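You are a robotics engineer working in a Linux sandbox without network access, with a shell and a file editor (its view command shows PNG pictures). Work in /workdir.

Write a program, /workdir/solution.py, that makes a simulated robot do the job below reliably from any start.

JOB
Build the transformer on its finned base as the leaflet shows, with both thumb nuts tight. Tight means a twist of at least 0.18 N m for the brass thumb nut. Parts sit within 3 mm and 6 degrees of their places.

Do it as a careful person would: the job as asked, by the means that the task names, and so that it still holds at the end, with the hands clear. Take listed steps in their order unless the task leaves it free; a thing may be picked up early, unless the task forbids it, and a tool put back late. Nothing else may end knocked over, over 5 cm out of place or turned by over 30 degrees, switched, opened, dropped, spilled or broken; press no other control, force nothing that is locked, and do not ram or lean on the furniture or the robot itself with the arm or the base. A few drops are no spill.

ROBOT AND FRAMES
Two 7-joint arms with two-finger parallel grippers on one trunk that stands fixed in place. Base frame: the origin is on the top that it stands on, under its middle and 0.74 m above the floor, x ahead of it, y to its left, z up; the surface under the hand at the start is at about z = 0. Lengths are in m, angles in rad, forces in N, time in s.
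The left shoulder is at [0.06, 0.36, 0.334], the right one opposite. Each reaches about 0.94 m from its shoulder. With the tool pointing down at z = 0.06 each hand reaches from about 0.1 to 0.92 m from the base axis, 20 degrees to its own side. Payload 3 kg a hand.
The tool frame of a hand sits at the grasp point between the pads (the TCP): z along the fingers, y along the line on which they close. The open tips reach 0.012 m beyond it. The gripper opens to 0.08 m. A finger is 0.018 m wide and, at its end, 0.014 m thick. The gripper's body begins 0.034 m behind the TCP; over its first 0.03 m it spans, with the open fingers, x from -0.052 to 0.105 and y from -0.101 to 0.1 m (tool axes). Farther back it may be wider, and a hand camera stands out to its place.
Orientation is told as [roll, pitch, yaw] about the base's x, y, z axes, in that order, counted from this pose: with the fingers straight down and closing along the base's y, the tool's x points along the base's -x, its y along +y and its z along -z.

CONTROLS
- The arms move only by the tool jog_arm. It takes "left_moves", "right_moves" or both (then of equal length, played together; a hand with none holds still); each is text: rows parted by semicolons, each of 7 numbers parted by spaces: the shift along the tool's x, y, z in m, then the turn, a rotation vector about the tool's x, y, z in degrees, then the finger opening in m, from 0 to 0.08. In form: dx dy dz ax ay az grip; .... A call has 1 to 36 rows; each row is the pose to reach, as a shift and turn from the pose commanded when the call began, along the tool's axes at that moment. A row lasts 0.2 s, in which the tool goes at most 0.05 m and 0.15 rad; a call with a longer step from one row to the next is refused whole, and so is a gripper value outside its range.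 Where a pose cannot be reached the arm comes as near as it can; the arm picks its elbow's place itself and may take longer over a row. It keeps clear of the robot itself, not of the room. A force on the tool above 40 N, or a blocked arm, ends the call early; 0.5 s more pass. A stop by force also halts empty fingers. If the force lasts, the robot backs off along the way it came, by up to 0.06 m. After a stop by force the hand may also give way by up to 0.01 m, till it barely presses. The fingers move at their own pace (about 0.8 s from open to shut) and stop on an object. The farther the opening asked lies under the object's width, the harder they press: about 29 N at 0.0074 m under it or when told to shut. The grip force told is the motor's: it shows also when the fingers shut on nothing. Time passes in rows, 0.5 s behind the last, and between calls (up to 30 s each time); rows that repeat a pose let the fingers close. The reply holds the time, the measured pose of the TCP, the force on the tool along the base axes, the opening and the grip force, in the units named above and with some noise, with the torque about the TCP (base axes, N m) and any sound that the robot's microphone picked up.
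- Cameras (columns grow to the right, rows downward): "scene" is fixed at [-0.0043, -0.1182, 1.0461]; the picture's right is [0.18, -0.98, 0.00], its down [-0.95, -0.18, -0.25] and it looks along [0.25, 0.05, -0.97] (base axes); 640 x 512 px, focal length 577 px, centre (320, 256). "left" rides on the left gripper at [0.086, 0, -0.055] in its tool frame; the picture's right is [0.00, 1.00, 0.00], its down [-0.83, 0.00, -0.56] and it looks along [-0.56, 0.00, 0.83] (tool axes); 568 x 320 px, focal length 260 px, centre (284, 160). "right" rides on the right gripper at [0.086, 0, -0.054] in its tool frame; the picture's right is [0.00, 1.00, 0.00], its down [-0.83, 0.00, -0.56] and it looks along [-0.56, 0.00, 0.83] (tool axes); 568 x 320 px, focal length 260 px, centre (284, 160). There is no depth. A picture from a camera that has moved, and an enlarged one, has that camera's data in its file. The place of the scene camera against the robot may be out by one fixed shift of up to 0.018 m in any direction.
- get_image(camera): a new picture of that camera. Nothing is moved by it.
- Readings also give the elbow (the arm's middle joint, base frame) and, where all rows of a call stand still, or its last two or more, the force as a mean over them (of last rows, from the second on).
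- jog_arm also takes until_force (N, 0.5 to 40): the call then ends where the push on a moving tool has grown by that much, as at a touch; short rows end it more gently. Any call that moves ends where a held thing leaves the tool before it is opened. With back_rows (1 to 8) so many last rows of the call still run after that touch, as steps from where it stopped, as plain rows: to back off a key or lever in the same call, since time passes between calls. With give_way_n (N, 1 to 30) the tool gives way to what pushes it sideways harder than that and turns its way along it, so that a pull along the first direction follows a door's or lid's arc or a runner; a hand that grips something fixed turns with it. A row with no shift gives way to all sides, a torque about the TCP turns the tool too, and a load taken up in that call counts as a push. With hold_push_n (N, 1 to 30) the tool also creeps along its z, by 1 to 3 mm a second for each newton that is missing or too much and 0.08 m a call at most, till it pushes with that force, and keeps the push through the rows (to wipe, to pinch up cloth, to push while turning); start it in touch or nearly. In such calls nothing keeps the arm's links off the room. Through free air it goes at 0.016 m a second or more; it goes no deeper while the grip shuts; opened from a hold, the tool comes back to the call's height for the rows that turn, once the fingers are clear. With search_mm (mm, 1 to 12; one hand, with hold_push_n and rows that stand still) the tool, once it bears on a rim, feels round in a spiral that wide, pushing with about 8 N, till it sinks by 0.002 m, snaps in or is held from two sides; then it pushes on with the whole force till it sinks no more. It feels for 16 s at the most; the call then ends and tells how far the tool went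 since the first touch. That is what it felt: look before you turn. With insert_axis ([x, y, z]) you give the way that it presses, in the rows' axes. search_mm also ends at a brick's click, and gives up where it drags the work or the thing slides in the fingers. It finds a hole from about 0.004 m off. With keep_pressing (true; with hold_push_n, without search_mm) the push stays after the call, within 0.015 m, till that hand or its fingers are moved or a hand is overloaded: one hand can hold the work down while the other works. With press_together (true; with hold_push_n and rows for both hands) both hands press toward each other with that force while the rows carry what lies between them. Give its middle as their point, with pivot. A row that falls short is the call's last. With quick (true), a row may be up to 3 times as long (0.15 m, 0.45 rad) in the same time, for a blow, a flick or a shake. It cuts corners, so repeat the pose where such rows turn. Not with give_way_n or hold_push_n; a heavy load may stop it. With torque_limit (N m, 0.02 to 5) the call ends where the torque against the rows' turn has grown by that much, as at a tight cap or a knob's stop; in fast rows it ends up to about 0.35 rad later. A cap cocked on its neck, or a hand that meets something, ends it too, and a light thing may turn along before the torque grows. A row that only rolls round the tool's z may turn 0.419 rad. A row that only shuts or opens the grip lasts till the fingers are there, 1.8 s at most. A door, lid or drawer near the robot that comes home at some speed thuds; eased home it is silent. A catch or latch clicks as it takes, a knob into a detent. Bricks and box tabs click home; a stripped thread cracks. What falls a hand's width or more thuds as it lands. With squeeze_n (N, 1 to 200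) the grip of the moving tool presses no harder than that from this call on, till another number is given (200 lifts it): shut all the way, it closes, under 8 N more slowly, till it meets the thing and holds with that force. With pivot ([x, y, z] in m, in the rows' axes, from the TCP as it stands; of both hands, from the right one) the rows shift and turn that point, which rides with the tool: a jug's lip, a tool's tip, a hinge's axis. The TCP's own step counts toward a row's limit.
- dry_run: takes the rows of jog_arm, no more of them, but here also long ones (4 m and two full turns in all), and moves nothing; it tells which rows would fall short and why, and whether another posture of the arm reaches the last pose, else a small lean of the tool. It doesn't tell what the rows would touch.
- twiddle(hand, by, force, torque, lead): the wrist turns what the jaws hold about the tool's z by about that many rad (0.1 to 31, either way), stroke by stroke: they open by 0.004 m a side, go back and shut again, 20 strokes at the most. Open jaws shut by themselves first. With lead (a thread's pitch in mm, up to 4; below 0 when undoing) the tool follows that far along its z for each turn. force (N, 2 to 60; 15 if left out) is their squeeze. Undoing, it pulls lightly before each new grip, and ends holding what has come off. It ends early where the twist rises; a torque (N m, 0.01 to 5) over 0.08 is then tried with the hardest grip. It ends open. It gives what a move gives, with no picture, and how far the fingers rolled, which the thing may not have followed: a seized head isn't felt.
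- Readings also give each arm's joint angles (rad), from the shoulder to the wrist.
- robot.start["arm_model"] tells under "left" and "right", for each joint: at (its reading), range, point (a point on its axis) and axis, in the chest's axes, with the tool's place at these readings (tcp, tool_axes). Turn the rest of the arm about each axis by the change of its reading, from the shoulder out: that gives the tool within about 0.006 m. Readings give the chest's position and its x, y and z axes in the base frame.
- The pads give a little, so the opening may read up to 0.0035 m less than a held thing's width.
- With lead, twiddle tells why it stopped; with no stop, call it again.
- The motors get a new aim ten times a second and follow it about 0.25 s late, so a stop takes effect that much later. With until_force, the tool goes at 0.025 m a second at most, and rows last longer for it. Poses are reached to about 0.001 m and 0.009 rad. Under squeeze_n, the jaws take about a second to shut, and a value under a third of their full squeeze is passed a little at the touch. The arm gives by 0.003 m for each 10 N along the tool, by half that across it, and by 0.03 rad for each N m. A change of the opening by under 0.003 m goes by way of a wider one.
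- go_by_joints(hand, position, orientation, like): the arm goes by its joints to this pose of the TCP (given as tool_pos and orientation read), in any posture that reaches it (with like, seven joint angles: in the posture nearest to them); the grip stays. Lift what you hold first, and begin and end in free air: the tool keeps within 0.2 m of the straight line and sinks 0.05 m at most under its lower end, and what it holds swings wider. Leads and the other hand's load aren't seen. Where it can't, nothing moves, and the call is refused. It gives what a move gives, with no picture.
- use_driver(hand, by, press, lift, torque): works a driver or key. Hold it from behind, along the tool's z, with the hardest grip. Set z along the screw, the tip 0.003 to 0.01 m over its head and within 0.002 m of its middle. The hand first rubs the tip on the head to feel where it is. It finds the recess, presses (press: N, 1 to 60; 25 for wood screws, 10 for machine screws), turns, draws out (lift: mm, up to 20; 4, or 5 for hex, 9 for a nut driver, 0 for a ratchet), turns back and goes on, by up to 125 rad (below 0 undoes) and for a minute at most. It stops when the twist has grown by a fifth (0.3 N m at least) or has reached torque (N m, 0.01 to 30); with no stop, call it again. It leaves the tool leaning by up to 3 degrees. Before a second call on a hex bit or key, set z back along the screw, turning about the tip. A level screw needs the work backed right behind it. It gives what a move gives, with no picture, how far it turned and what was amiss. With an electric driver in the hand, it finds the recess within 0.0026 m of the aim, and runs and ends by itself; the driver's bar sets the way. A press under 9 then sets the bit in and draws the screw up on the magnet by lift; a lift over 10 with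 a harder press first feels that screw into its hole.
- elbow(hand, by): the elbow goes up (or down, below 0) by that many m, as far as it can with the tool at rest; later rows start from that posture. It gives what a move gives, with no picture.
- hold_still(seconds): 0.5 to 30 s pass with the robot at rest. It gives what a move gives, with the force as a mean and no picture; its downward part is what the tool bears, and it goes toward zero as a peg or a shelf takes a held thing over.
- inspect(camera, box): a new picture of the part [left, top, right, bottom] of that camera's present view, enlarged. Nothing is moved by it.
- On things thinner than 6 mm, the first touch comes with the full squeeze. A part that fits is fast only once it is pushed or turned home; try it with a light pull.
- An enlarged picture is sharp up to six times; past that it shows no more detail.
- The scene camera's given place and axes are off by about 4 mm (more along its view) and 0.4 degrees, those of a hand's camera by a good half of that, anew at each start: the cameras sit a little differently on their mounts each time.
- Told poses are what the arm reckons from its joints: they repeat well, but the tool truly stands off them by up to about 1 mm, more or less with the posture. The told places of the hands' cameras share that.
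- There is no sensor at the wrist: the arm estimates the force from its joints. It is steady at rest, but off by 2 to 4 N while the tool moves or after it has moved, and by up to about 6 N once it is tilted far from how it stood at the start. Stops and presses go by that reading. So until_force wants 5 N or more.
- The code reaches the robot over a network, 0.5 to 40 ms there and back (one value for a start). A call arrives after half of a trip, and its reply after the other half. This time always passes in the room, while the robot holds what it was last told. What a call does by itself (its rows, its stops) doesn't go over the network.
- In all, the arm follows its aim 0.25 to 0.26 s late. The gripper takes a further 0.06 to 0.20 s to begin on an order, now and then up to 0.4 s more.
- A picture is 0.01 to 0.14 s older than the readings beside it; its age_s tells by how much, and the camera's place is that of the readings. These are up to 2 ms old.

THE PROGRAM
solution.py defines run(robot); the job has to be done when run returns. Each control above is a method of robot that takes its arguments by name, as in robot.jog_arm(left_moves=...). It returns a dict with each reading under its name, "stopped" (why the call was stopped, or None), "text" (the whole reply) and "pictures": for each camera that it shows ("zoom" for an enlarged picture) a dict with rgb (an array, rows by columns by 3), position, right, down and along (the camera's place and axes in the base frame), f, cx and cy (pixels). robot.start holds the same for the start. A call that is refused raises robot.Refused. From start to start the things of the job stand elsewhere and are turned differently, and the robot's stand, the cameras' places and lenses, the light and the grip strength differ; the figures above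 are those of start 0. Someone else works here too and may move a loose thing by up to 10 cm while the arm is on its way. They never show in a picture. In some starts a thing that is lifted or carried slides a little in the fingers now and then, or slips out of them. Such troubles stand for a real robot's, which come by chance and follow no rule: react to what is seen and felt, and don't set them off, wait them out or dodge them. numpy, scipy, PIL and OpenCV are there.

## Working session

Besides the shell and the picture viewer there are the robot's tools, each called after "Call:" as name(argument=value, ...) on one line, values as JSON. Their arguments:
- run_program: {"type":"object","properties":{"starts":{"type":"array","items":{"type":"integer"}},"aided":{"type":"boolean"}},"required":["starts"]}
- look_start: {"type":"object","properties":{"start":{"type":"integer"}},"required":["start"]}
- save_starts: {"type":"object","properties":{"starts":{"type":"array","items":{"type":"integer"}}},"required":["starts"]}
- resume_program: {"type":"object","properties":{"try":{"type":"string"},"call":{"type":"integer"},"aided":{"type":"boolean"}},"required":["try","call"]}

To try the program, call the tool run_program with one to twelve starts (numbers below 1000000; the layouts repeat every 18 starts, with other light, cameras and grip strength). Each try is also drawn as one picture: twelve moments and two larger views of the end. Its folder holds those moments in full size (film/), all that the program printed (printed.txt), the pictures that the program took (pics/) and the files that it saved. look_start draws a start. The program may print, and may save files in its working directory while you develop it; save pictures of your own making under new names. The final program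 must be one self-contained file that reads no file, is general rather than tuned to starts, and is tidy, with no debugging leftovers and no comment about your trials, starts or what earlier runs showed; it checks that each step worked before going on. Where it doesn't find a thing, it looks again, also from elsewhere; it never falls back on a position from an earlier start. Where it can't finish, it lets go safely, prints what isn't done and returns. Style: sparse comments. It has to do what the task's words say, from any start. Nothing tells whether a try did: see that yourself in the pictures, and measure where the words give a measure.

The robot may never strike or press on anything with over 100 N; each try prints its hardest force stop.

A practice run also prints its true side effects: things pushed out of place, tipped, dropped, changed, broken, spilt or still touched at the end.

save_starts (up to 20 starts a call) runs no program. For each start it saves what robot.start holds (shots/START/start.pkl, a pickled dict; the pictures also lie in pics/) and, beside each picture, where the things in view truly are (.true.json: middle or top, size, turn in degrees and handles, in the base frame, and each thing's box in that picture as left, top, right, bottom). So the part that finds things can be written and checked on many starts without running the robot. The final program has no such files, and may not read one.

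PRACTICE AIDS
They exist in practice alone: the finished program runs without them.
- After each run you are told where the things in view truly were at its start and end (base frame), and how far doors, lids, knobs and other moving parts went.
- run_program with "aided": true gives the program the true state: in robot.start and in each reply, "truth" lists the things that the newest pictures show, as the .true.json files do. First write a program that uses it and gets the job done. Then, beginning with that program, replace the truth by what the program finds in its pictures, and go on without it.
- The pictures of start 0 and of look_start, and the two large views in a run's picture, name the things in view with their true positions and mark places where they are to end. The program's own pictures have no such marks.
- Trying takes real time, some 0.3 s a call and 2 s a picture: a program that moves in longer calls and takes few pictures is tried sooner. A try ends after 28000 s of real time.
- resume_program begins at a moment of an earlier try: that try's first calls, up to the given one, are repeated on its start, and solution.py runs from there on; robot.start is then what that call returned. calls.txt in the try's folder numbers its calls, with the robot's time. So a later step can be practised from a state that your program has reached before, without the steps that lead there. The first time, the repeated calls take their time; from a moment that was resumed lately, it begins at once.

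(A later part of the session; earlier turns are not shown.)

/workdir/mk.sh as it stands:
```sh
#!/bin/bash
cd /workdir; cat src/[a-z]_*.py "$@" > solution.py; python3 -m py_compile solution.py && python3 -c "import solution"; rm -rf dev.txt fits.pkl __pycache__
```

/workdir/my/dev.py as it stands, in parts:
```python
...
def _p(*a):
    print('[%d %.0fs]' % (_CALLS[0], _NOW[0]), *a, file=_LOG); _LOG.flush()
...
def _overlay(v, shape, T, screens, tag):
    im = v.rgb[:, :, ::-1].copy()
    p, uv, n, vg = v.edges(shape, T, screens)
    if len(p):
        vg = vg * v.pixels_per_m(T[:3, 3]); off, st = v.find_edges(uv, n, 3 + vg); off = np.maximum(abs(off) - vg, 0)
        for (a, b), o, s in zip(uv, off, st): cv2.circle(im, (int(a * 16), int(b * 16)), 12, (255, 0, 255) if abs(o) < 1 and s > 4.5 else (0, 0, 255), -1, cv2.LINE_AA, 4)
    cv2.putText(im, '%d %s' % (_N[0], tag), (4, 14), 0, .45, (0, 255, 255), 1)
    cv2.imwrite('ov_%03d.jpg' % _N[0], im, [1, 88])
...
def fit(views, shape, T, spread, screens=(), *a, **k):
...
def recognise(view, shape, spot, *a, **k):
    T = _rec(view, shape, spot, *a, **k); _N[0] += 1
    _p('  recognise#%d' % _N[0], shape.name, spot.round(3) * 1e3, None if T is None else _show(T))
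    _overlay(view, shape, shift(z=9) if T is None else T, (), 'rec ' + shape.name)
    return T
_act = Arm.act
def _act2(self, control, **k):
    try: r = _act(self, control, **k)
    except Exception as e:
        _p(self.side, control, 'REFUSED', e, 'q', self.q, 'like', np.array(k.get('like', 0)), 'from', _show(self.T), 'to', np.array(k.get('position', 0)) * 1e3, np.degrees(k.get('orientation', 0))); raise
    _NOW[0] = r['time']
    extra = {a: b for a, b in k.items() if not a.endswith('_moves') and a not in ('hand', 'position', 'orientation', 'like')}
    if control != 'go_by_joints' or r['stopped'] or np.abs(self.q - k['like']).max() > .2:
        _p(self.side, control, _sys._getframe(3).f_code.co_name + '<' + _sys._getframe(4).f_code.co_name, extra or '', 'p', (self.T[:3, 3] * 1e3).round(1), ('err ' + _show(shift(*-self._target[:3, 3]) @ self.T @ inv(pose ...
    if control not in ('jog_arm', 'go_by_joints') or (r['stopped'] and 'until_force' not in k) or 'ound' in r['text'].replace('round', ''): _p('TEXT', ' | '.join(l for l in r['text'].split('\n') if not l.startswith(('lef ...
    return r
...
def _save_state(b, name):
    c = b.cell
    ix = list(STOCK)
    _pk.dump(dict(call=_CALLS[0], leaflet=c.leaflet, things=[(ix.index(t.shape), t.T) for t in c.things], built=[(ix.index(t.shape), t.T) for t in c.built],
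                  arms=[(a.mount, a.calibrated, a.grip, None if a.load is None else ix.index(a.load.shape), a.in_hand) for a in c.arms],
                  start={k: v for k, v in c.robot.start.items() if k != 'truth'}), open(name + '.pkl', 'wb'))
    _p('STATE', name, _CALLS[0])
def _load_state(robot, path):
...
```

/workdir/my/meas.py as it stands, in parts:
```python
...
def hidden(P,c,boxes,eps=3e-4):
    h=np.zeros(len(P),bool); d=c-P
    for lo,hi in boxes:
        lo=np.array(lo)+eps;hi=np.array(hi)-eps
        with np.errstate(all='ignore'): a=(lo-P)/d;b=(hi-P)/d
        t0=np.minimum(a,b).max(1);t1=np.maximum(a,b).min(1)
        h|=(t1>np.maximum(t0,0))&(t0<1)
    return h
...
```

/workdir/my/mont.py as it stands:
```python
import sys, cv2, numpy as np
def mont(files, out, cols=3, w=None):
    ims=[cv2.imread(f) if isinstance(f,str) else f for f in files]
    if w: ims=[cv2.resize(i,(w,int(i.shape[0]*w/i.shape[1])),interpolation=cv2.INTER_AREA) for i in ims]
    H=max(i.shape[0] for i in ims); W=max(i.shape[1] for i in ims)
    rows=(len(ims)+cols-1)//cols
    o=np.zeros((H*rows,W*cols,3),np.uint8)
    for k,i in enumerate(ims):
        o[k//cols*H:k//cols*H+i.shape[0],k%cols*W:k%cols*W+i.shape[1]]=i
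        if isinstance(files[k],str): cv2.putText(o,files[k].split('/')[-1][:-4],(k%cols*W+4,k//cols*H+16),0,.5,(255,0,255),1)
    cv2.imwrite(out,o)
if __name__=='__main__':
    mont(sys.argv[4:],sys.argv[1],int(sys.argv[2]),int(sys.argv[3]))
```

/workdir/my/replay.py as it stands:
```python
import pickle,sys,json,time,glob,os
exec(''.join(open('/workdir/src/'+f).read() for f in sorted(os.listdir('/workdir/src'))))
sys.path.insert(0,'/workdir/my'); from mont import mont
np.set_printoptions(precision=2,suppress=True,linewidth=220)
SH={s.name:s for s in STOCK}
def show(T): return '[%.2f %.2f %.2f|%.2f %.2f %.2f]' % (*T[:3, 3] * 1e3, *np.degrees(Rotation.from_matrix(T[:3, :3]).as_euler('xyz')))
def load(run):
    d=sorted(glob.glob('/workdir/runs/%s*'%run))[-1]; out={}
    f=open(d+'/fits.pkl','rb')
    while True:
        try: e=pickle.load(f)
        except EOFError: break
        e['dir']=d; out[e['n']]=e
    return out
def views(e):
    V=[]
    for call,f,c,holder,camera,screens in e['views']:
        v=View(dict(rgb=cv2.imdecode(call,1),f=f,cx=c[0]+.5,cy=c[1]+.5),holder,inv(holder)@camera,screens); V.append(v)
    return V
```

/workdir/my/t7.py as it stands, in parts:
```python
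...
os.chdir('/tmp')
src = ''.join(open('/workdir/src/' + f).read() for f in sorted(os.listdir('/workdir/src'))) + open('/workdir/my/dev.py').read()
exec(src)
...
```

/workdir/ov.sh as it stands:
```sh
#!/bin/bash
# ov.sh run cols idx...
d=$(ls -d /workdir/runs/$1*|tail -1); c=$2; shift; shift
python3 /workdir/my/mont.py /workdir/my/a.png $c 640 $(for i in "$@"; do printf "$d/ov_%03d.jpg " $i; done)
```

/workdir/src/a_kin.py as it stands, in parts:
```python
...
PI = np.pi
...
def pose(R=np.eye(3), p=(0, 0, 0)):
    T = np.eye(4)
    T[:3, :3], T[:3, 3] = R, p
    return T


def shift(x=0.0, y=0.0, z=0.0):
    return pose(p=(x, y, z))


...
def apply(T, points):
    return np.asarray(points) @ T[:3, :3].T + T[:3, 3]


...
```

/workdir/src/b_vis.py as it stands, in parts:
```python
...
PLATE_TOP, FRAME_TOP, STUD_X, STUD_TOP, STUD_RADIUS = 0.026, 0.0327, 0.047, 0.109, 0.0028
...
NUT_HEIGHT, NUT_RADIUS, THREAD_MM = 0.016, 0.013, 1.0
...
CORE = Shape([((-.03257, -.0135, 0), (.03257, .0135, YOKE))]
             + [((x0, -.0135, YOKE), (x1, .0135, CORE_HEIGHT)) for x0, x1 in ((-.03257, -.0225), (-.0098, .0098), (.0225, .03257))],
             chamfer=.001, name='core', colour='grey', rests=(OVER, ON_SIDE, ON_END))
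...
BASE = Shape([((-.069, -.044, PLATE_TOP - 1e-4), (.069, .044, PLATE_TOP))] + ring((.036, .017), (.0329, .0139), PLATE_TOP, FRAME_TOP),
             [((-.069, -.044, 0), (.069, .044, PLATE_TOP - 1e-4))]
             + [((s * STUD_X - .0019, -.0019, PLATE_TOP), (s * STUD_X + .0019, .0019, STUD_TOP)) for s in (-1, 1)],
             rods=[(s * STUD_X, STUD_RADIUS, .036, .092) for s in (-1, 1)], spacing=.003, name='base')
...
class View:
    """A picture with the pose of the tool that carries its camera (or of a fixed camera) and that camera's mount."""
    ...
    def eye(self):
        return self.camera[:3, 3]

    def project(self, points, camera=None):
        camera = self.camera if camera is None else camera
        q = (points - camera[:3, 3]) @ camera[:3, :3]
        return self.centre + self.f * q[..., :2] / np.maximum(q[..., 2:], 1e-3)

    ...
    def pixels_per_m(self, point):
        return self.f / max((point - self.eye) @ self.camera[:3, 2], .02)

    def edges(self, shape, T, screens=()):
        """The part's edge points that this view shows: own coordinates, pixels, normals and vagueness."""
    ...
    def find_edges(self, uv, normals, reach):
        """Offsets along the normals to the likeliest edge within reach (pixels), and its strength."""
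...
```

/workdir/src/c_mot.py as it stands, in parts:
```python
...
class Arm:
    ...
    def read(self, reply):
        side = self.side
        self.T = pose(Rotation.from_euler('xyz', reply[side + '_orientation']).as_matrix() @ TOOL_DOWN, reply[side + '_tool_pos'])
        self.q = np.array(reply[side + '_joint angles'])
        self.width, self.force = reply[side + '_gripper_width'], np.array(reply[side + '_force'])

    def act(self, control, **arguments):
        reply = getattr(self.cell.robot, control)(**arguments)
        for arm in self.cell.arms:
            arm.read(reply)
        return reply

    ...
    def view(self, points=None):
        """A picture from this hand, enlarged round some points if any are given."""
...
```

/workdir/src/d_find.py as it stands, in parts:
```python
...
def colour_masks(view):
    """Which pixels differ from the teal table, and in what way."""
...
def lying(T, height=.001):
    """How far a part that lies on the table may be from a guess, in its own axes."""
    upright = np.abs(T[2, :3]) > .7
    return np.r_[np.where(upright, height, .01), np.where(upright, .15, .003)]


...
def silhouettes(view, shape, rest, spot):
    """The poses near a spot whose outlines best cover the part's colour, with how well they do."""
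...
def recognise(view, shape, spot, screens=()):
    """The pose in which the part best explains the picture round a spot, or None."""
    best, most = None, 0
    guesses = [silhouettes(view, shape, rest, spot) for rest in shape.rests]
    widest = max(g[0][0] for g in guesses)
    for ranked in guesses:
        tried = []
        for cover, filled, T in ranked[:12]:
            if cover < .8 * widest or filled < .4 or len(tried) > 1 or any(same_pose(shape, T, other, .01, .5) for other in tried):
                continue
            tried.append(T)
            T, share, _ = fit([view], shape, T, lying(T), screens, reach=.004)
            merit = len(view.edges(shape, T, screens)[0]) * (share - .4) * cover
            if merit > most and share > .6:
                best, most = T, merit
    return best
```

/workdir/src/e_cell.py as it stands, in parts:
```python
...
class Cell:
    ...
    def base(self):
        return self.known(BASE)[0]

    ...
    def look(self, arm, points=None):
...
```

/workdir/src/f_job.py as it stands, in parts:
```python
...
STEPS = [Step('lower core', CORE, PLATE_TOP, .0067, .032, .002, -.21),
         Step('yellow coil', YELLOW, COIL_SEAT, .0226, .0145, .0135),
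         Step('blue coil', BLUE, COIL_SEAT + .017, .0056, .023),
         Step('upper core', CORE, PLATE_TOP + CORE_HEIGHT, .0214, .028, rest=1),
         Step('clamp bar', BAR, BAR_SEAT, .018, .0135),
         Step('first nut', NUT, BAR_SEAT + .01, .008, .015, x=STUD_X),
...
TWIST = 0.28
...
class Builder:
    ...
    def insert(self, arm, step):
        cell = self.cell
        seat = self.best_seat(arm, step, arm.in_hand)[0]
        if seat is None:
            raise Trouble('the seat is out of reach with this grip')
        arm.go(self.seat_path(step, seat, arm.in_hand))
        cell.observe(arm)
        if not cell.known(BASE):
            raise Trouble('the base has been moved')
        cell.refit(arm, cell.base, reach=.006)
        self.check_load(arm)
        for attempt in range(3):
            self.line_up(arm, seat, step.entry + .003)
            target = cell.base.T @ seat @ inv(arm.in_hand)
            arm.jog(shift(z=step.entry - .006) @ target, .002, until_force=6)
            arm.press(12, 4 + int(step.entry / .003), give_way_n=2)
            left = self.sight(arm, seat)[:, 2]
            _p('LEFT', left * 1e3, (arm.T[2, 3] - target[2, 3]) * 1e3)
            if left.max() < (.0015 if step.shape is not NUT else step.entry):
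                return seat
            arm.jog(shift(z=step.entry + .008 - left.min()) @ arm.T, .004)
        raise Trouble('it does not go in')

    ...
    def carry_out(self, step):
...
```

```bash
cd /workdir && python3 - <<'EOF'
s=open('my/dev.py').read()
s=s.replace("""    _overlay(view, shape, shift(z=9) if T is None else T, (), 'rec ' + shape.name)
""","""    _overlay(view, shape, shift(z=9) if T is None else T, (), 'rec ' + shape.name)
    v = view
    _pk.dump(dict(n=_N[0], who='recognise', shape=shape.name, spot=spot, a=a, k=k, r=T, hidden=cv2.imencode('.png', v.hidden.astype(np.uint8))[1], views=[(cv2.imencode('.png', v.rgb)[1], v.f, v.centre, v.holder, v.camera, v.screens)]), _FITS); _FITS.flush()
""")
open('my/dev.py','w').write(s)
EOF
cat > my/t8.py <<'EOF'
exec(open('/workdir/my/replay.py').read())
from PIL import Image
j=json.load(open('runs/025_start0/pics/011_zoom.json')); print(j)
pic=dict(j, rgb=np.array(Image.open('runs/025_start0/pics/011_zoom.png').convert('RGB')))
v=View(pic, pose(np.c_[j['right'],j['down'],j['along']], j['position']))
v.hidden=np.zeros(v.rgb.shape[:2],bool); v.colours=colour_masks(v)
spot=np.array([.249,.163,.03])
ims=[]
for rest in CORE.rests:
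    for cover,filled,T in silhouettes(v,CORE,rest,spot)[:2]:
        T,share,_=fit([v],CORE,T,lying(T),(),reach=.004)
        p,uv,n,vg=v.edges(CORE,T); off,st=v.find_edges(uv,n,3+vg*v.pixels_per_m(T[:3,3]))
        print('%.0f %.2f'%(cover,filled), show(T), 'share %.2f n %d'%(share,len(p)))
        im=cv2.convertScaleAbs(v.rgb[:,:,::-1],alpha=2.2)
        for (a,b),o,s in zip(uv,off,st): cv2.circle(im,(int(a),int(b)),1,(255,0,255) if abs(o)<1.2 and s>4.5 else (0,0,255),-1)
        ims.append(im[60:260,160:420])
cv2.imwrite('my/a.png',cv2.resize(np.vstack([np.hstack(ims[:4]),np.hstack(ims[4:])]),None,fx=1.6,fy=1.6))
EOF
timeout 100 python3 my/t8.py
```

```text
{'position': [0.2492, 0.2004, 0.479], 'right': [0.0026, 1.0, 0.0014], 'down': [0.9398, -0.0029, 0.3418], 'along': [0.3418, 0.0004, -0.9398], 'f': 1117.8, 'cx': 400.2, 'cy': 577.4, 'age_s': 0.045}
539 0.83 [246.50 162.01 0.93|0.10 0.16 106.72] share 0.86 n 152
539 0.83 [246.50 162.01 0.93|-0.10 -0.16 -73.28] share 0.86 n 152
528 0.80 [246.53 162.08 32.46|179.98 0.13 106.70] share 0.87 n 134
528 0.80 [246.53 162.08 32.47|-179.98 -0.13 -73.29] share 0.88 n 134
372 0.58 [259.62 165.44 14.90|90.00 -0.04 -73.29] share 0.57 n 206
372 0.57 [233.84 157.80 15.32|90.00 -0.02 106.73] share 0.36 n 185
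320 0.77 [243.48 172.47 32.57|-133.56 89.99 152.97] share 0.52 n 91
316 0.76 [243.50 172.41 32.50|-126.85 89.99 159.67] share 0.53 n 91
```

View /workdir/my/a.png

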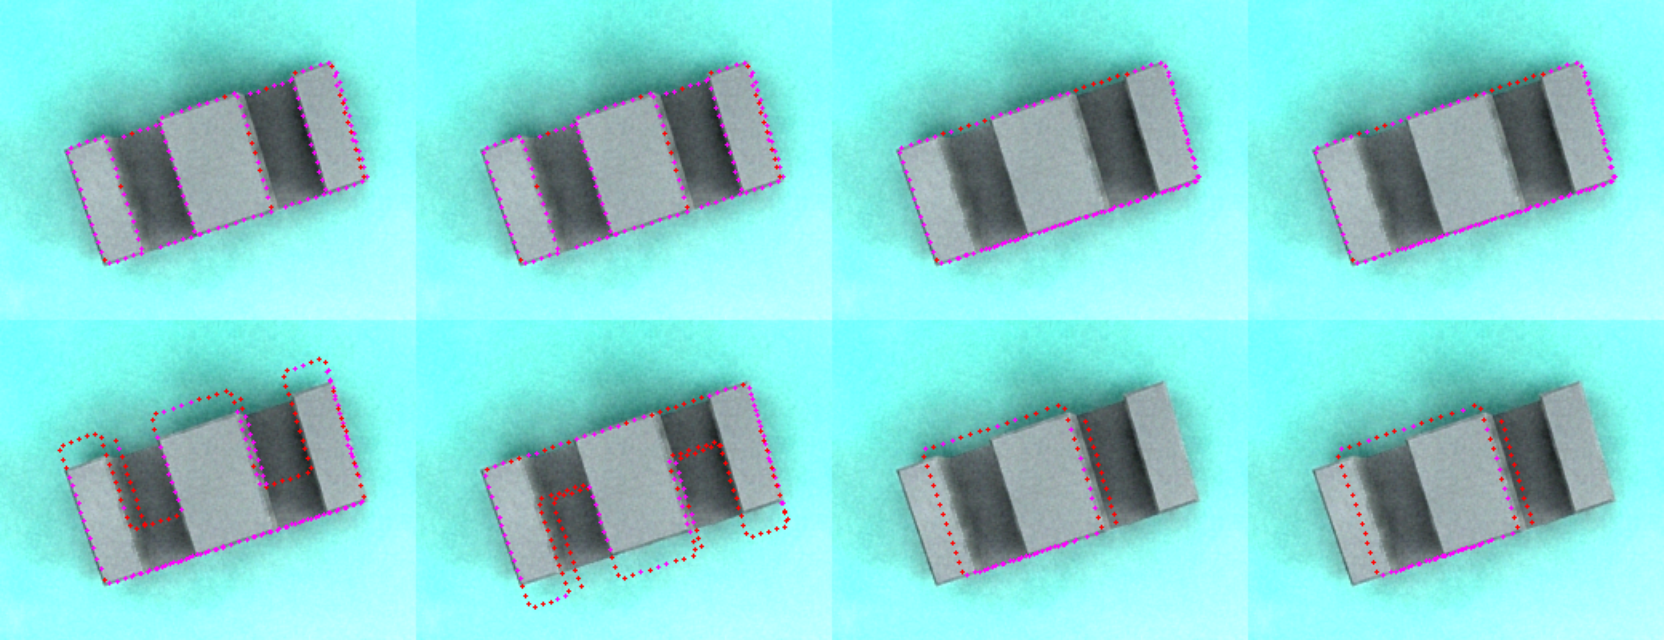

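```bash
cd /workdir && python3 - <<'EOF'
def sub(f, a, b):
    s=open(f).read(); assert a in s, (f, a); open(f,'w').write(s.replace(a,b,1))
sub('src/d_find.py', "            merit = len(view.edges(shape, T, screens)[0]) * (share - .4) * cover\n",
"""            cells = view.edges(shape, T, screens)[1] / view.pixels_per_m(spot) / .003
            merit = len(np.unique(cells.round(), axis=0)) * (share - .4) * cover
""")
sub('src/f_job.py', ".0214, .028, rest=1", ".0214, .034, rest=1")
sub('src/f_job.py', "(.0015 if step.shape", "(.002 if step.shape")
EOF
cat > my/p2.py <<'EOF'

def run(robot):
    b = _load_state(robot, '/workdir/runs/025_start12/state3.pkl')
    for k, step in list(enumerate(STEPS))[3:6]:
        _save_state(b, 'state%d' % k)
        try: b.carry_out(step)
        except Trouble as e:
            print('trouble', step.name, e); return
    _save_state(b, 'state_end')
    arm = next(a for a in b.cell.arms if a.load)
    b.cell.look(arm, b.cell.base.corners)
    for _ in range(3):
        reply = arm.act('twiddle', hand=arm.side, by=31, force=15, torque=TWIST, lead=THREAD_MM)
        b.cell.look(arm, b.cell.base.corners)
        _p([(t['name'], t['centre'], t['yaw']) for t in reply.get('truth', []) if 'nut' in t['name'] or 'base' in t['name']])
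EOF
./mk.sh my/dev.py my/p2.py
```

```text
(no output)
```

Call:
resume_program(try="025_start12", call=153, aided=true)

```text
start 12: the program ran to its end; ended at 475 s after 115 calls; force stops 0; side effects: none; picture: runs/026_start12/film.png
truly, at the start (base frame, m): transformer base middle [0.358, 0.022, 0.055], turned 97.0 degrees; ferrite core middle [0.252, -0.048, 0.016], turned -97.0 degrees; wound coil middle [0.299, 0.179, 0.009], turned -58.0 degrees; wound coil middle [0.244, 0.315, 0.014], turned -139.0 degrees; ferrite core middle [0.315, -0.182, 0.016], turned -116.0 degrees; clamp bar middle [0.303, -0.262, 0.005], turned -3.0 degrees; brass thumb nut middle [0.509, -0.195, 0.008], turned -13.0 degrees; brass thumb nut middle [0.356, -0.105, 0.008], turned -29.0 degrees; leaflet middle [0.568, 0.071, 0.133], turned -87.0 degrees
truly, at the end (base frame, m): transformer base middle [0.358, 0.025, 0.055], turned 97.0 degrees; ferrite core middle [0.358, 0.025, 0.042], turned -84.0 degrees; wound coil middle [0.358, 0.025, 0.045], turned -85.0 degrees; wound coil middle [0.247, 0.312, 0.014], turned -139.0 degrees; ferrite core middle [0.359, 0.024, 0.075], turned -84.0 degrees; clamp bar middle [0.357, 0.025, 0.099], turned 97.0 degrees; brass thumb nut middle [0.509, -0.195, 0.008], turned -13.0 degrees; brass thumb nut middle [0.352, 0.071, 0.108], turned 118.0 degrees; leaflet middle [0.568, 0.071, 0.133], turned -87.0 degrees
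clamp bar: the left arm finds no way
clamp bar: the left arm finds no way
clamp bar: the left arm finds no way
```

```bash
cd /workdir && d=$(ls -d runs/*|tail -1); grep -v "move<\|set_grip" $d/dev.txt | cut -c1-420 | tail -90
```

```text
[183 211s]   fit#10 refit base share 0.90 n 252 d [-0.1 -0.2 0.3|-0.1 -0.0 0.0] 
[183 211s]   fit#11 verify core share 0.95 n 130 d [-0.2 0.9 1.4|0.0 -0.4 -0.1] 
[184 212s] STATE state4 184
[184 212s] >> plan clamp bar
[184 212s] << plan ('left', '[300.7 -267.2 3.2|-0.1 -0.1 -2.7]', 'tool', '[300.7 -267.2 16.7|-0.1 -0.1 -2.7]', 0.14, np.float64(3.51), None) cpu 0.2
[184 212s] >> pick  
[185 214s] left go_by_joints REFUSED it found no way there; nothing moved q [ 1.17  0.3  -0.15  2.13  0.05  0.72  0.25] like [ 1.34  0.58 -0.16  1.72  0.11  0.85  1.09] from [360.5 -125.9 166.2|179.3 -0.2 138.0] to [ 300.54 -267.05  156.69] [-0.06 -0.07 -2.72]
[186 215s] left jog_arm travel<go  p [ 360.3 -125.3  196.6] err [-0.2 0.6 0.4|-0.0 -0.0 -0.2] w 40.7 F [0.  0.3 0.2]  
[187 216s] left go_by_joints REFUSED it found no way there; nothing moved q [ 1.25  0.41 -0.15  1.92  0.07  0.83  0.68] like [ 1.34  0.58 -0.16  1.72  0.11  0.85  1.09] from [337.5 -198.8 179.6|179.3 -0.1 157.7] to [ 300.54 -267.05  156.69] [-0.06 -0.07 -2.72]
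[188 218s] left jog_arm travel<go  p [ 337.8 -198.4  210. ] err [0.3 0.4 0.4|-0.4 -0.1 -0.1] w 40.7 F [-0.4  1.7  0.2]  
[188 218s] left go_by_joints REFUSED it found no way there; nothing moved q [ 1.25  0.36 -0.15  1.91  0.06  0.88  0.68] like [ 1.34  0.58 -0.16  1.72  0.11  0.85  1.09] from [337.8 -198.4 210.0|179.6 0.1 157.6] to [ 300.54 -267.05  156.69] [-0.06 -0.07 -2.72]
[189 218s] left jog_arm travel<go  p [ 337.8 -198.4  240.1] err [0.0 0.0 0.1|0.0 0.0 0.0] w 40.7 F [0.1 1.  1.6]  
[190 220s] left go_by_joints REFUSED it found no way there; nothing moved q [ 1.28  0.45 -0.14  1.79  0.08  0.9   0.89] like [ 1.34  0.58 -0.16  1.72  0.11  0.85  1.09] from [321.6 -235.6 200.8|179.9 -0.2 167.4] to [ 300.54 -267.05  156.69] [-0.06 -0.07 -2.72]
[191 221s] left jog_arm travel<go  p [ 321.7 -235.   230.1] err [0.1 0.6 -0.7|-0.1 -0.1 -0.1] w 40.7 F [-1.3  1.6  1.3]  
[191 221s] !! pick the left arm finds no way
[191 221s] >> recover
[191 221s] >> plan clamp bar
[191 221s] << plan ('left', '[300.7 -267.2 3.2|-0.1 -0.1 -2.7]', 'tool', '[300.7 -267.2 16.7|-0.1 -0.1 -2.7]', 0.14, np.float64(3.51), None) cpu 0.2
[191 221s] >> pick  
[191 221s] left go_by_joints REFUSED it found no way there; nothing moved q [ 1.28  0.41 -0.14  1.78  0.07  0.96  0.89] like [ 1.34  0.58 -0.16  1.72  0.11  0.85  1.09] from [321.7 -235.0 230.1|-180.0 -0.1 167.3] to [ 300.54 -267.05  156.69] [-0.06 -0.07 -2.72]
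[192 222s] left jog_arm travel<go  p [ 321.3 -234.8  260.1] err [-0.4 0.2 0.0|0.0 0.0 0.0] w 40.7 F [-1.5  1.2  0.1]  
[192 222s] left go_by_joints REFUSED it found no way there; nothing moved q [ 1.28  0.38 -0.13  1.75  0.06  1.02  0.9 ] like [ 1.34  0.58 -0.16  1.72  0.11  0.85  1.09] from [321.3 -234.8 260.1|-180.0 -0.1 167.3] to [ 300.54 -267.05  156.69] [-0.06 -0.07 -2.72]
[193 223s] left jog_arm travel<go  p [ 321.1 -234.9  290.3] err [-0.2 -0.1 0.2|0.0 0.0 0.0] w 40.7 F [0.3 1.8 0.7]  
[193 223s] left go_by_joints REFUSED it found no way there; nothing moved q [ 1.27  0.35 -0.13  1.71  0.05  1.09  0.9 ] like [ 1.34  0.58 -0.16  1.72  0.11  0.85  1.09] from [321.1 -234.9 290.3|-180.0 -0.1 167.3] to [ 300.54 -267.05  156.69] [-0.06 -0.07 -2.72]
[194 224s] left jog_arm travel<go  p [ 320.7 -234.9  320.2] err [-0.4 0.0 -0.1|0.0 0.0 0.0] w 40.7 F [ 0.   0.7 -0.3]  
[195 225s] left go_by_joints REFUSED it found no way there; nothing moved q [ 1.28  0.45 -0.11  1.69  0.06  1.01  1.01] like [ 1.34  0.58 -0.16  1.72  0.11  0.85  1.09] from [311.6 -257.4 239.8|179.9 -0.2 172.0] to [ 300.54 -267.05  156.69] [-0.06 -0.07 -2.72]
[196 226s] left jog_arm travel<go  p [ 311.1 -257.1  269.2] err [-0.5 0.3 -0.6|-0.1 0.0 0.0] w 40.7 F [ 0.5  1.1 -0.7]  
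[196 226s] !! pick the left arm finds no way
[196 226s] >> recover
[196 226s] >> plan clamp bar
[196 226s] << plan ('left', '[300.7 -267.2 3.2|-0.1 -0.1 -2.7]', 'tool', '[300.7 -267.2 16.7|-0.1 -0.1 -2.7]', 0.14, np.float64(3.51), None) cpu 0.2
[196 226s] >> pick  
[196 226s] left go_by_joints REFUSED it found no way there; nothing moved q [ 1.28  0.42 -0.11  1.66  0.05  1.07  1.01] like [ 1.34  0.58 -0.16  1.72  0.11  0.85  1.09] from [311.1 -257.1 269.2|180.0 -0.2 172.0] to [ 300.54 -267.05  156.69] [-0.06 -0.07 -2.72]
[197 228s] left jog_arm travel<go  p [ 310.9 -257.3  299.1] err [-0.2 -0.2 -0.1|0.0 0.0 0.0] w 40.7 F [-0.7  0.8  0.9]  
[198 228s] left go_by_joints REFUSED it found no way there; nothing moved q [ 1.17  0.26 -0.1   1.69  0.16  0.98  0.82] like [ 1.34  0.58 -0.16  1.72  0.11  0.85  1.09] from [367.6 -245.6 369.2|-166.3 2.7 170.5] to [ 300.54 -267.05  156.69] [-0.06 -0.07 -2.72]
[199 230s] left jog_arm travel<go  p [ 367.8 -245.4  398.9] err [0.2 0.2 -0.3|-0.4 0.2 0.1] w 40.7 F [-0.4  2.2  1.1]  
[200 231s] left go_by_joints REFUSED it found no way there; nothing moved q [ 1.2   0.41 -0.07  1.68  0.11  0.94  0.97] like [ 1.34  0.58 -0.16  1.72  0.11  0.85  1.09] from [338.1 -267.5 277.3|-172.6 0.2 174.1] to [ 300.54 -267.05  156.69] [-0.06 -0.07 -2.72]
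[201 232s] left jog_arm travel<go  p [ 338.  -267.6  306.9] err [-0.1 -0.1 -0.4|-0.0 0.0 -0.1] w 40.7 F [-1.2  1.5 -0.7]  
[201 232s] left go_by_joints REFUSED it found no way there; nothing moved q [ 1.2   0.38 -0.07  1.64  0.1   1.01  0.98] like [ 1.34  0.58 -0.16  1.72  0.11  0.85  1.09] from [338.0 -267.6 306.9|-172.6 0.2 174.0] to [ 300.54 -267.05  156.69] [-0.06 -0.07 -2.72]
[202 233s] left jog_arm travel<go  p [ 337.9 -267.4  337.1] err [-0.1 0.2 0.2|0.0 0.0 0.0] w 40.7 F [-0.5  0.3  0.2]  
[202 233s] !! pick the left arm finds no way
[202 233s] >> recover
[202 233s] >> plan clamp bar
[202 233s] << plan ('left', '[300.7 -267.2 3.2|-0.1 -0.1 -2.7]', 'tool', '[300.7 -267.2 16.7|-0.1 -0.1 -2.7]', 0.14, np.float64(3.51), None) cpu 0.2
[202 233s] >> pick  
[205 234s]   fit#12 refit clamp bar share 0.72 n 186 d [1.8 4.0 -2.3|-0.0 -0.1 0.1] 
[207 236s]   fit#13 refit clamp bar share 0.87 n 196 d [0.1 0.8 -1.1|0.0 -0.2 -0.1] 
[209 239s] left jog_arm pick<g {'until_force': 8} p [ 302.4 -263.1   13. ] err [-0.5 -0.5 -0.3|-0.2 0.0 0.0] w 43.6 F [-0.8  0.7  1. ]  
[212 242s]   fit#14 check_load clamp bar share 0.81 n 116 d [-0.6 -0.0 0.4|-0.0 0.4 -0.0] 
[212 242s] >> insert left clamp bar
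[218 251s]   fit#15 refit base share 0.87 n 231 d [-0.8 0.6 -0.2|0.0 0.1 -0.0] 
[219 251s]   fit#16 check_load clamp bar share 0.77 n 133 d [-0.9 -0.0 -2.8|-0.0 0.2 0.1] 
[221 253s]   fit#17 refit base share 0.96 n 209 d [-0.1 0.2 -0.1|0.0 0.1 -0.0] 
[221 253s]   fit#18 check_load clamp bar share 0.79 n 131 d [-0.0 0.0 -0.0|-0.0 -0.0 0.0] 
[222 255s] left jog_arm insert<g {'until_force': 6} p [357.3  23.4 119.4] err [-0.1 0.3 0.1|0.0 0.2 -0.2] w 19.1 F [-0.7  1.2 -0.6]  
[223 258s] left jog_arm insert<g {'hold_push_n': 12, 'give_way_n': 2} p [357.6  23.2 106.4] err [0.3 -0.2 -13.0|-0.1 -0.3 -0.3] w 19.1 F [-0.4 -0.3  9.2]  
[224 258s]   fit#19 refit base share 0.98 n 123 d [0.3 -0.2 -0.2|0.0 0.1 0.0] 
[224 258s]   fit#20 check_load clamp bar share 0.89 n 122 d [0.6 -0.0 -0.8|-0.2 -0.5 -0.1] 
[224 258s] LEFT [-1.69 -1.69 -1.78 -1.78 -1.14 -1.14 -1.22 -1.22] -0.8540982762298144
[225 259s] >> verify left clamp bar 
[228 262s]   fit#21 refit base share 0.94 n 146 d [-0.5 0.2 0.0|0.0 0.2 0.0] 
[228 262s]   fit#22 verify clamp bar share 0.96 n 185 d [0.5 -0.0 -2.5|0.2 -1.6 -0.6] 
[229 263s] STATE state5 229
[229 263s] >> plan first nut
[229 263s] << plan ('left', '[354.5 -110.2 1.4|-0.1 -0.0 -0.0]', 'tool', '[354.5 -110.2 16.4|0.0 0.1 120.0]', 0.14, np.float64(3.44), None) cpu 0.9
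[229 263s] >> pick  
[232 265s]   fit#23 refit nut share 0.98 n 99 d [1.2 4.4 -1.7|-0.0 -0.0 0.0] 
[234 267s]   fit#24 refit nut share 0.99 n 98 d [-0.4 0.6 -0.0|-0.1 0.0 0.0] 
[236 270s] left jog_arm pick<g {'until_force': 8} p [ 355.2 -105.6   14.3] err [-0.1 -0.5 -0.3|-0.3 -0.2 0.0] w 50.2 F [-1.   0.9  1.5]  
[239 274s]   fit#25 check_load nut share 0.99 n 94 d [-0.1 0.2 0.3|0.1 0.2 0.0] 
[239 274s] >> insert left first nut
[243 277s]   fit#26 refit base share 0.61 n 194 d [1.8 -1.3 1.4|-0.2 0.3 0.0] 
[244 277s]   fit#27 check_load nut share 0.99 n 86 d [0.1 -0.1 -0.4|-0.3 -0.5 0.0] 
[246 279s]   fit#28 refit base share 0.52 n 191 d [-0.2 -0.5 0.0|-0.1 0.1 0.1] 
[246 279s]   fit#29 check_load nut share 0.99 n 86 d [0.0 -0.1 0.0|-0.1 -0.1 0.0] 
[247 282s] left jog_arm insert<g {'until_force': 6} p [353.3  71.5 121.9] err [0.0 0.2 2.3|0.2 0.1 -0.2] w 24.6 F [-0.1 -0.2  2.3] stopped in row 10 (left hand): the force on the tool changed by as much as was asked; the commanded pose now l 
[248 283s] left jog_arm insert<g {'hold_push_n': 12, 'give_way_n': 2} p [353.3  71.5 121.9] err [0.0 0.0 0.0|-0.2 0.0 0.0] w 24.6 F [-1.   1.9 12.5]  
[249 283s]   fit#30 refit base share 0.76 n 195 d [0.1 -0.4 -0.5|-0.2 -0.1 0.2] 
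[249 283s]   fit#31 check_load nut share 0.97 n 86 d [-0.3 0.6 -0.1|-0.4 -0.1 0.0] 
[249 283s] LEFT [4.82 4.82 4.67 4.67 4.87 4.87 4.71 4.71] 4.348098288030997
[249 283s] STATE state_end 249
[251 348s] left twiddle _run_code<_run_module_as_main {'by': 31, 'force': 15, 'torque': 0.28, 'lead': 1.0} p [352.5  71.1 119.2]  w 38.9 F [0.1 0.8 1.3]  
[251 348s] TEXT time: 348.0 | fingers rolled: 17.279 | strokes: 7
[252 348s] [('transformer base', [0.358, 0.024, 0.055], 97.0), ('brass thumb nut', [0.509, -0.195, 0.008], -13.0), ('brass thumb nut', [0.352, 0.071, 0.112], 171.0)]
[253 412s] left twiddle _run_code<_run_module_as_main {'by': 31, 'force': 15, 'torque': 0.28, 'lead': 1.0} p [351.7  71.9 117.4]  w 38.9 F [1.  1.1 0.7]  
[253 412s] TEXT time: 411.9 | fingers rolled: 15.708 | strokes: 6
[254 412s] [('transformer base', [0.358, 0.024, 0.055], 97.0), ('brass thumb nut', [0.509, -0.195, 0.008], -13.0), ('brass thumb nut', [0.352, 0.071, 0.11], -10.0)]
[255 475s] left twiddle _run_code<_run_module_as_main {'by': 31, 'force': 15, 'torque': 0.28, 'lead': 1.0} p [353.2  71.4 116.2]  w 39.4 F [0.  0.9 1.6]  
[255 475s] TEXT time: 475.4 | fingers rolled: 11.118 | strokes: 6
[256 475s] [('transformer base', [0.358, 0.025, 0.055], 97.0), ('brass thumb nut', [0.509, -0.195, 0.008], -13.0), ('brass thumb nut', [0.352, 0.071, 0.108], 118.0)]
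```

```bash
cd /workdir && ./ov.sh 026 3 11 19 22 26 28 30 && ls runs/026_start12/pics | tail -8
```

```text
297_zoom.json
297_zoom.png
300_left.json
300_left.png
303_left.json
303_left.png
306_zoom.json
306_zoom.png
```

View /workdir/my/a.png

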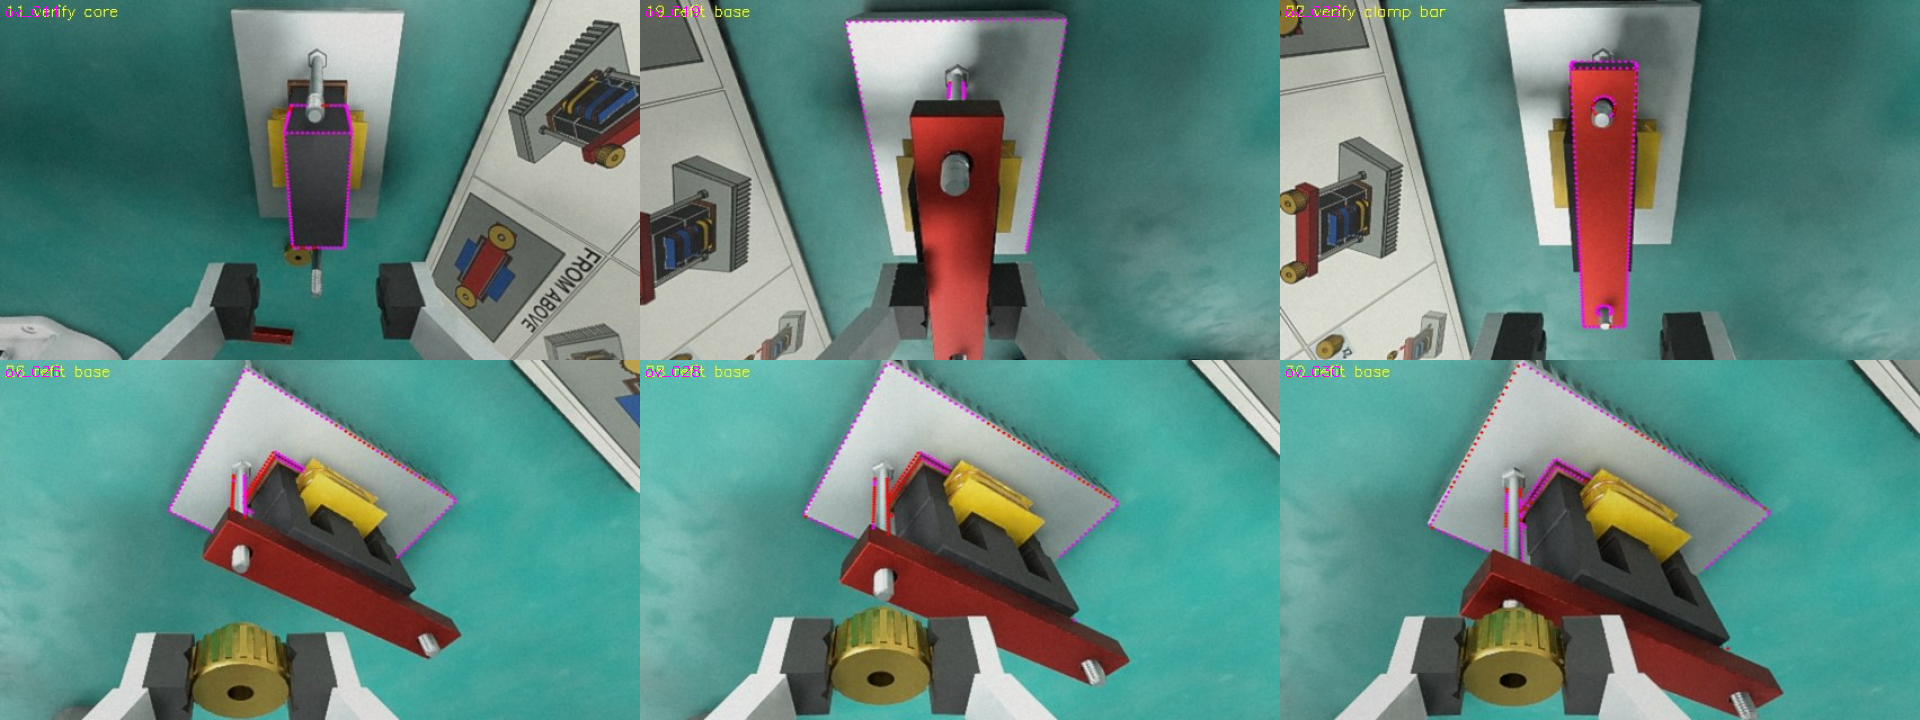

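View /workdir/runs/026_start12/film.png

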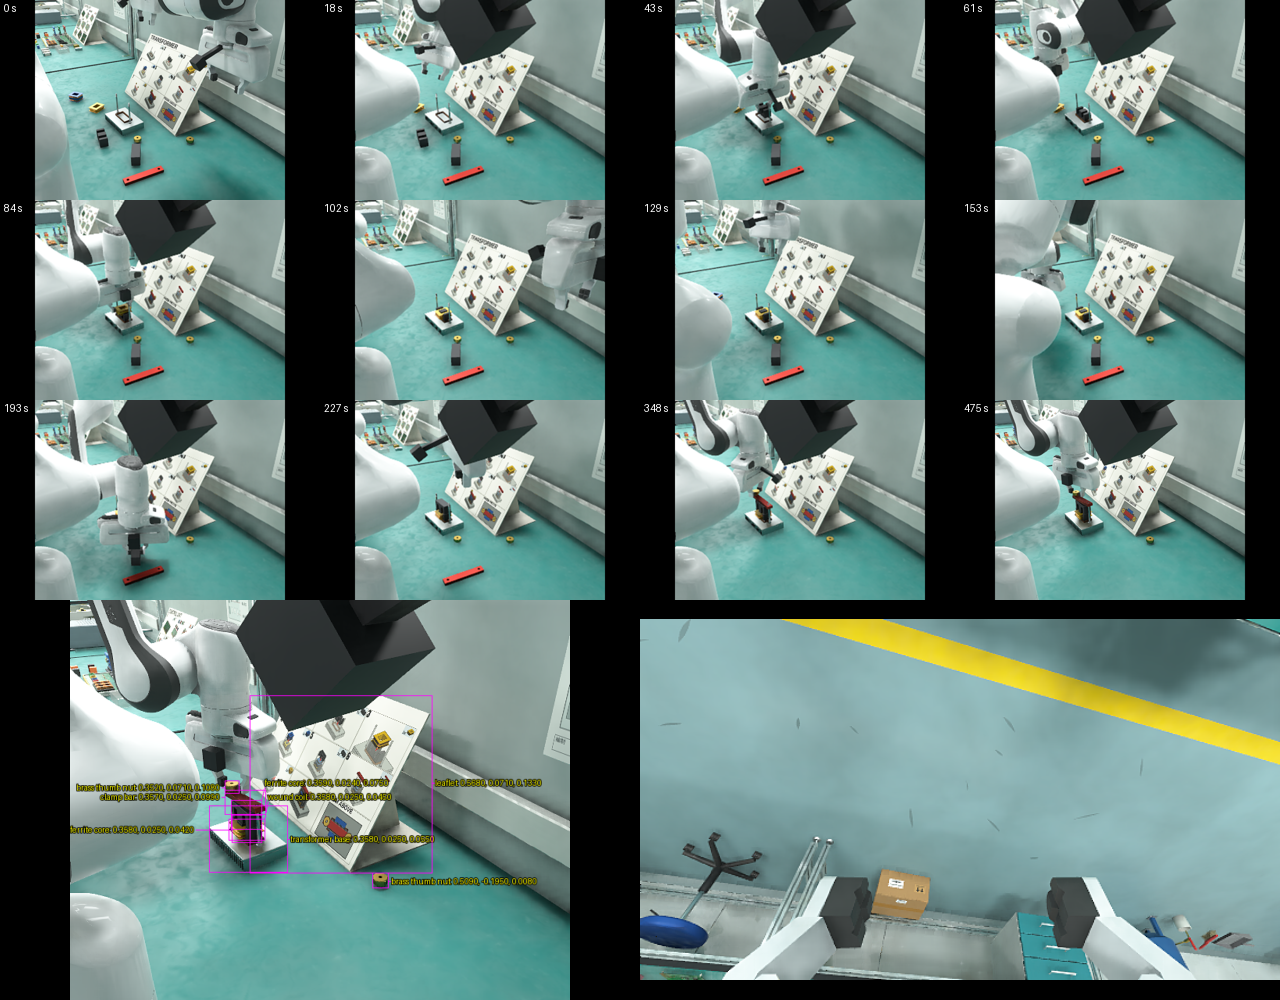

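```bash
cd /workdir && cat > my/t9.py <<'EOF'
exec(open('/workdir/my/replay.py').read())
F=load('026'); ims=[]
for n,pts in ((28,[(STUD_X,0,.104),(-STUD_X,0,.104),(.069,.044,.026),(.069,-.044,.026)]),(21,[(STUD_X,0,.104),(-STUD_X,0,.104),(.069,.044,.026),(-.069,-.044,.026)])):
    e=F[n]; v=views(e)[0]; T=e['r'][0]
    for p in pts:
        c=v.project(apply(T,p)); k=8
        M=np.c_[np.eye(2)*k, 240-c*k]
        im=cv2.warpAffine(v.rgb[:,:,::-1],M,(480,480),flags=cv2.INTER_CUBIC)
        if p[2]>.1:
            a=np.linspace(0,2*PI,24)
            for z in (.101,.109):
                for u in (v.project(apply(T,np.c_[p[0]+.003*np.cos(a),.003*np.sin(a),a*0+z]))-c)*k+240: cv2.circle(im,tuple(u.astype(int)),1,(0,255,0),-1)
        else:
            for u in (v.edges(BASE,T)[1]-c)*k+240: cv2.circle(im,tuple(u.astype(int)),2,(0,0,255),-1)
        cv2.putText(im,'%.1f px/mm'%(v.pixels_per_m(apply(T,p))*k/1e3),(4,16),0,.6,(0,255,255),1)
        ims.append(im)
cv2.imwrite('my/a.png',np.vstack([np.hstack(ims[:4]),np.hstack(ims[4:])]))
EOF
timeout 100 python3 my/t9.py; cat my/t6.py
```

```text
exec(open('my/replay.py').read())
F=load('019')
def resid(v,shape,T,screens):
    p,uv,n,vg=v.edges(shape,T,screens); d=v.pixels_per_m(T[:3,3])
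    off,st=v.find_edges(uv,n,4+0*vg)
    P,t,_=shape.outline(apply(inv(T),v.eye)); 
    G={}
    for i,q in enumerate(p):
        tt=t[np.argmin(np.linalg.norm(P-q,axis=1))]
        ax=np.argmax(abs(tt)); key=tuple('*' if k==ax else round(q[k]*1e3,1) for k in range(3))
        out=np.sign(dot(n[i],uv[i]-v.project(apply(T,shape.middle))))
        G.setdefault(key,[]).append((off[i]*out,st[i]))
    print(' px/mm %.1f'%(d/1e3),'; '.join('%s %.2f(%d,s%d)'%(','.join(map(str,k)),np.median([x[0] for x in g]),len(g),np.median([x[1] for x in g])) for k,g in G.items() if len(g)>4))
R={}
for n,e in F.items():
    V=views(e)
    T,sh,dm=fit(V,SH[e['shape']],e['T'],e['spread'],e['screens'],*e['a'],**e['k']); R[n]=T
    if n in (2,3,5,7,8,9,10,13,14,15,16,18): print(n,e['who'],e['shape'],'%.2f'%sh,show(T),show(dm) if len(V)>1 else '')
    if n in (5,8,13,18): resid(V[0],SH[e['shape']],T,e['screens'])
for a,b in ((13,14),(15,16)): resid(views(F[b])[0],CORE,R[a]@shift(z=PLATE_TOP)@spin(z=PI),F[b]['screens'])
```

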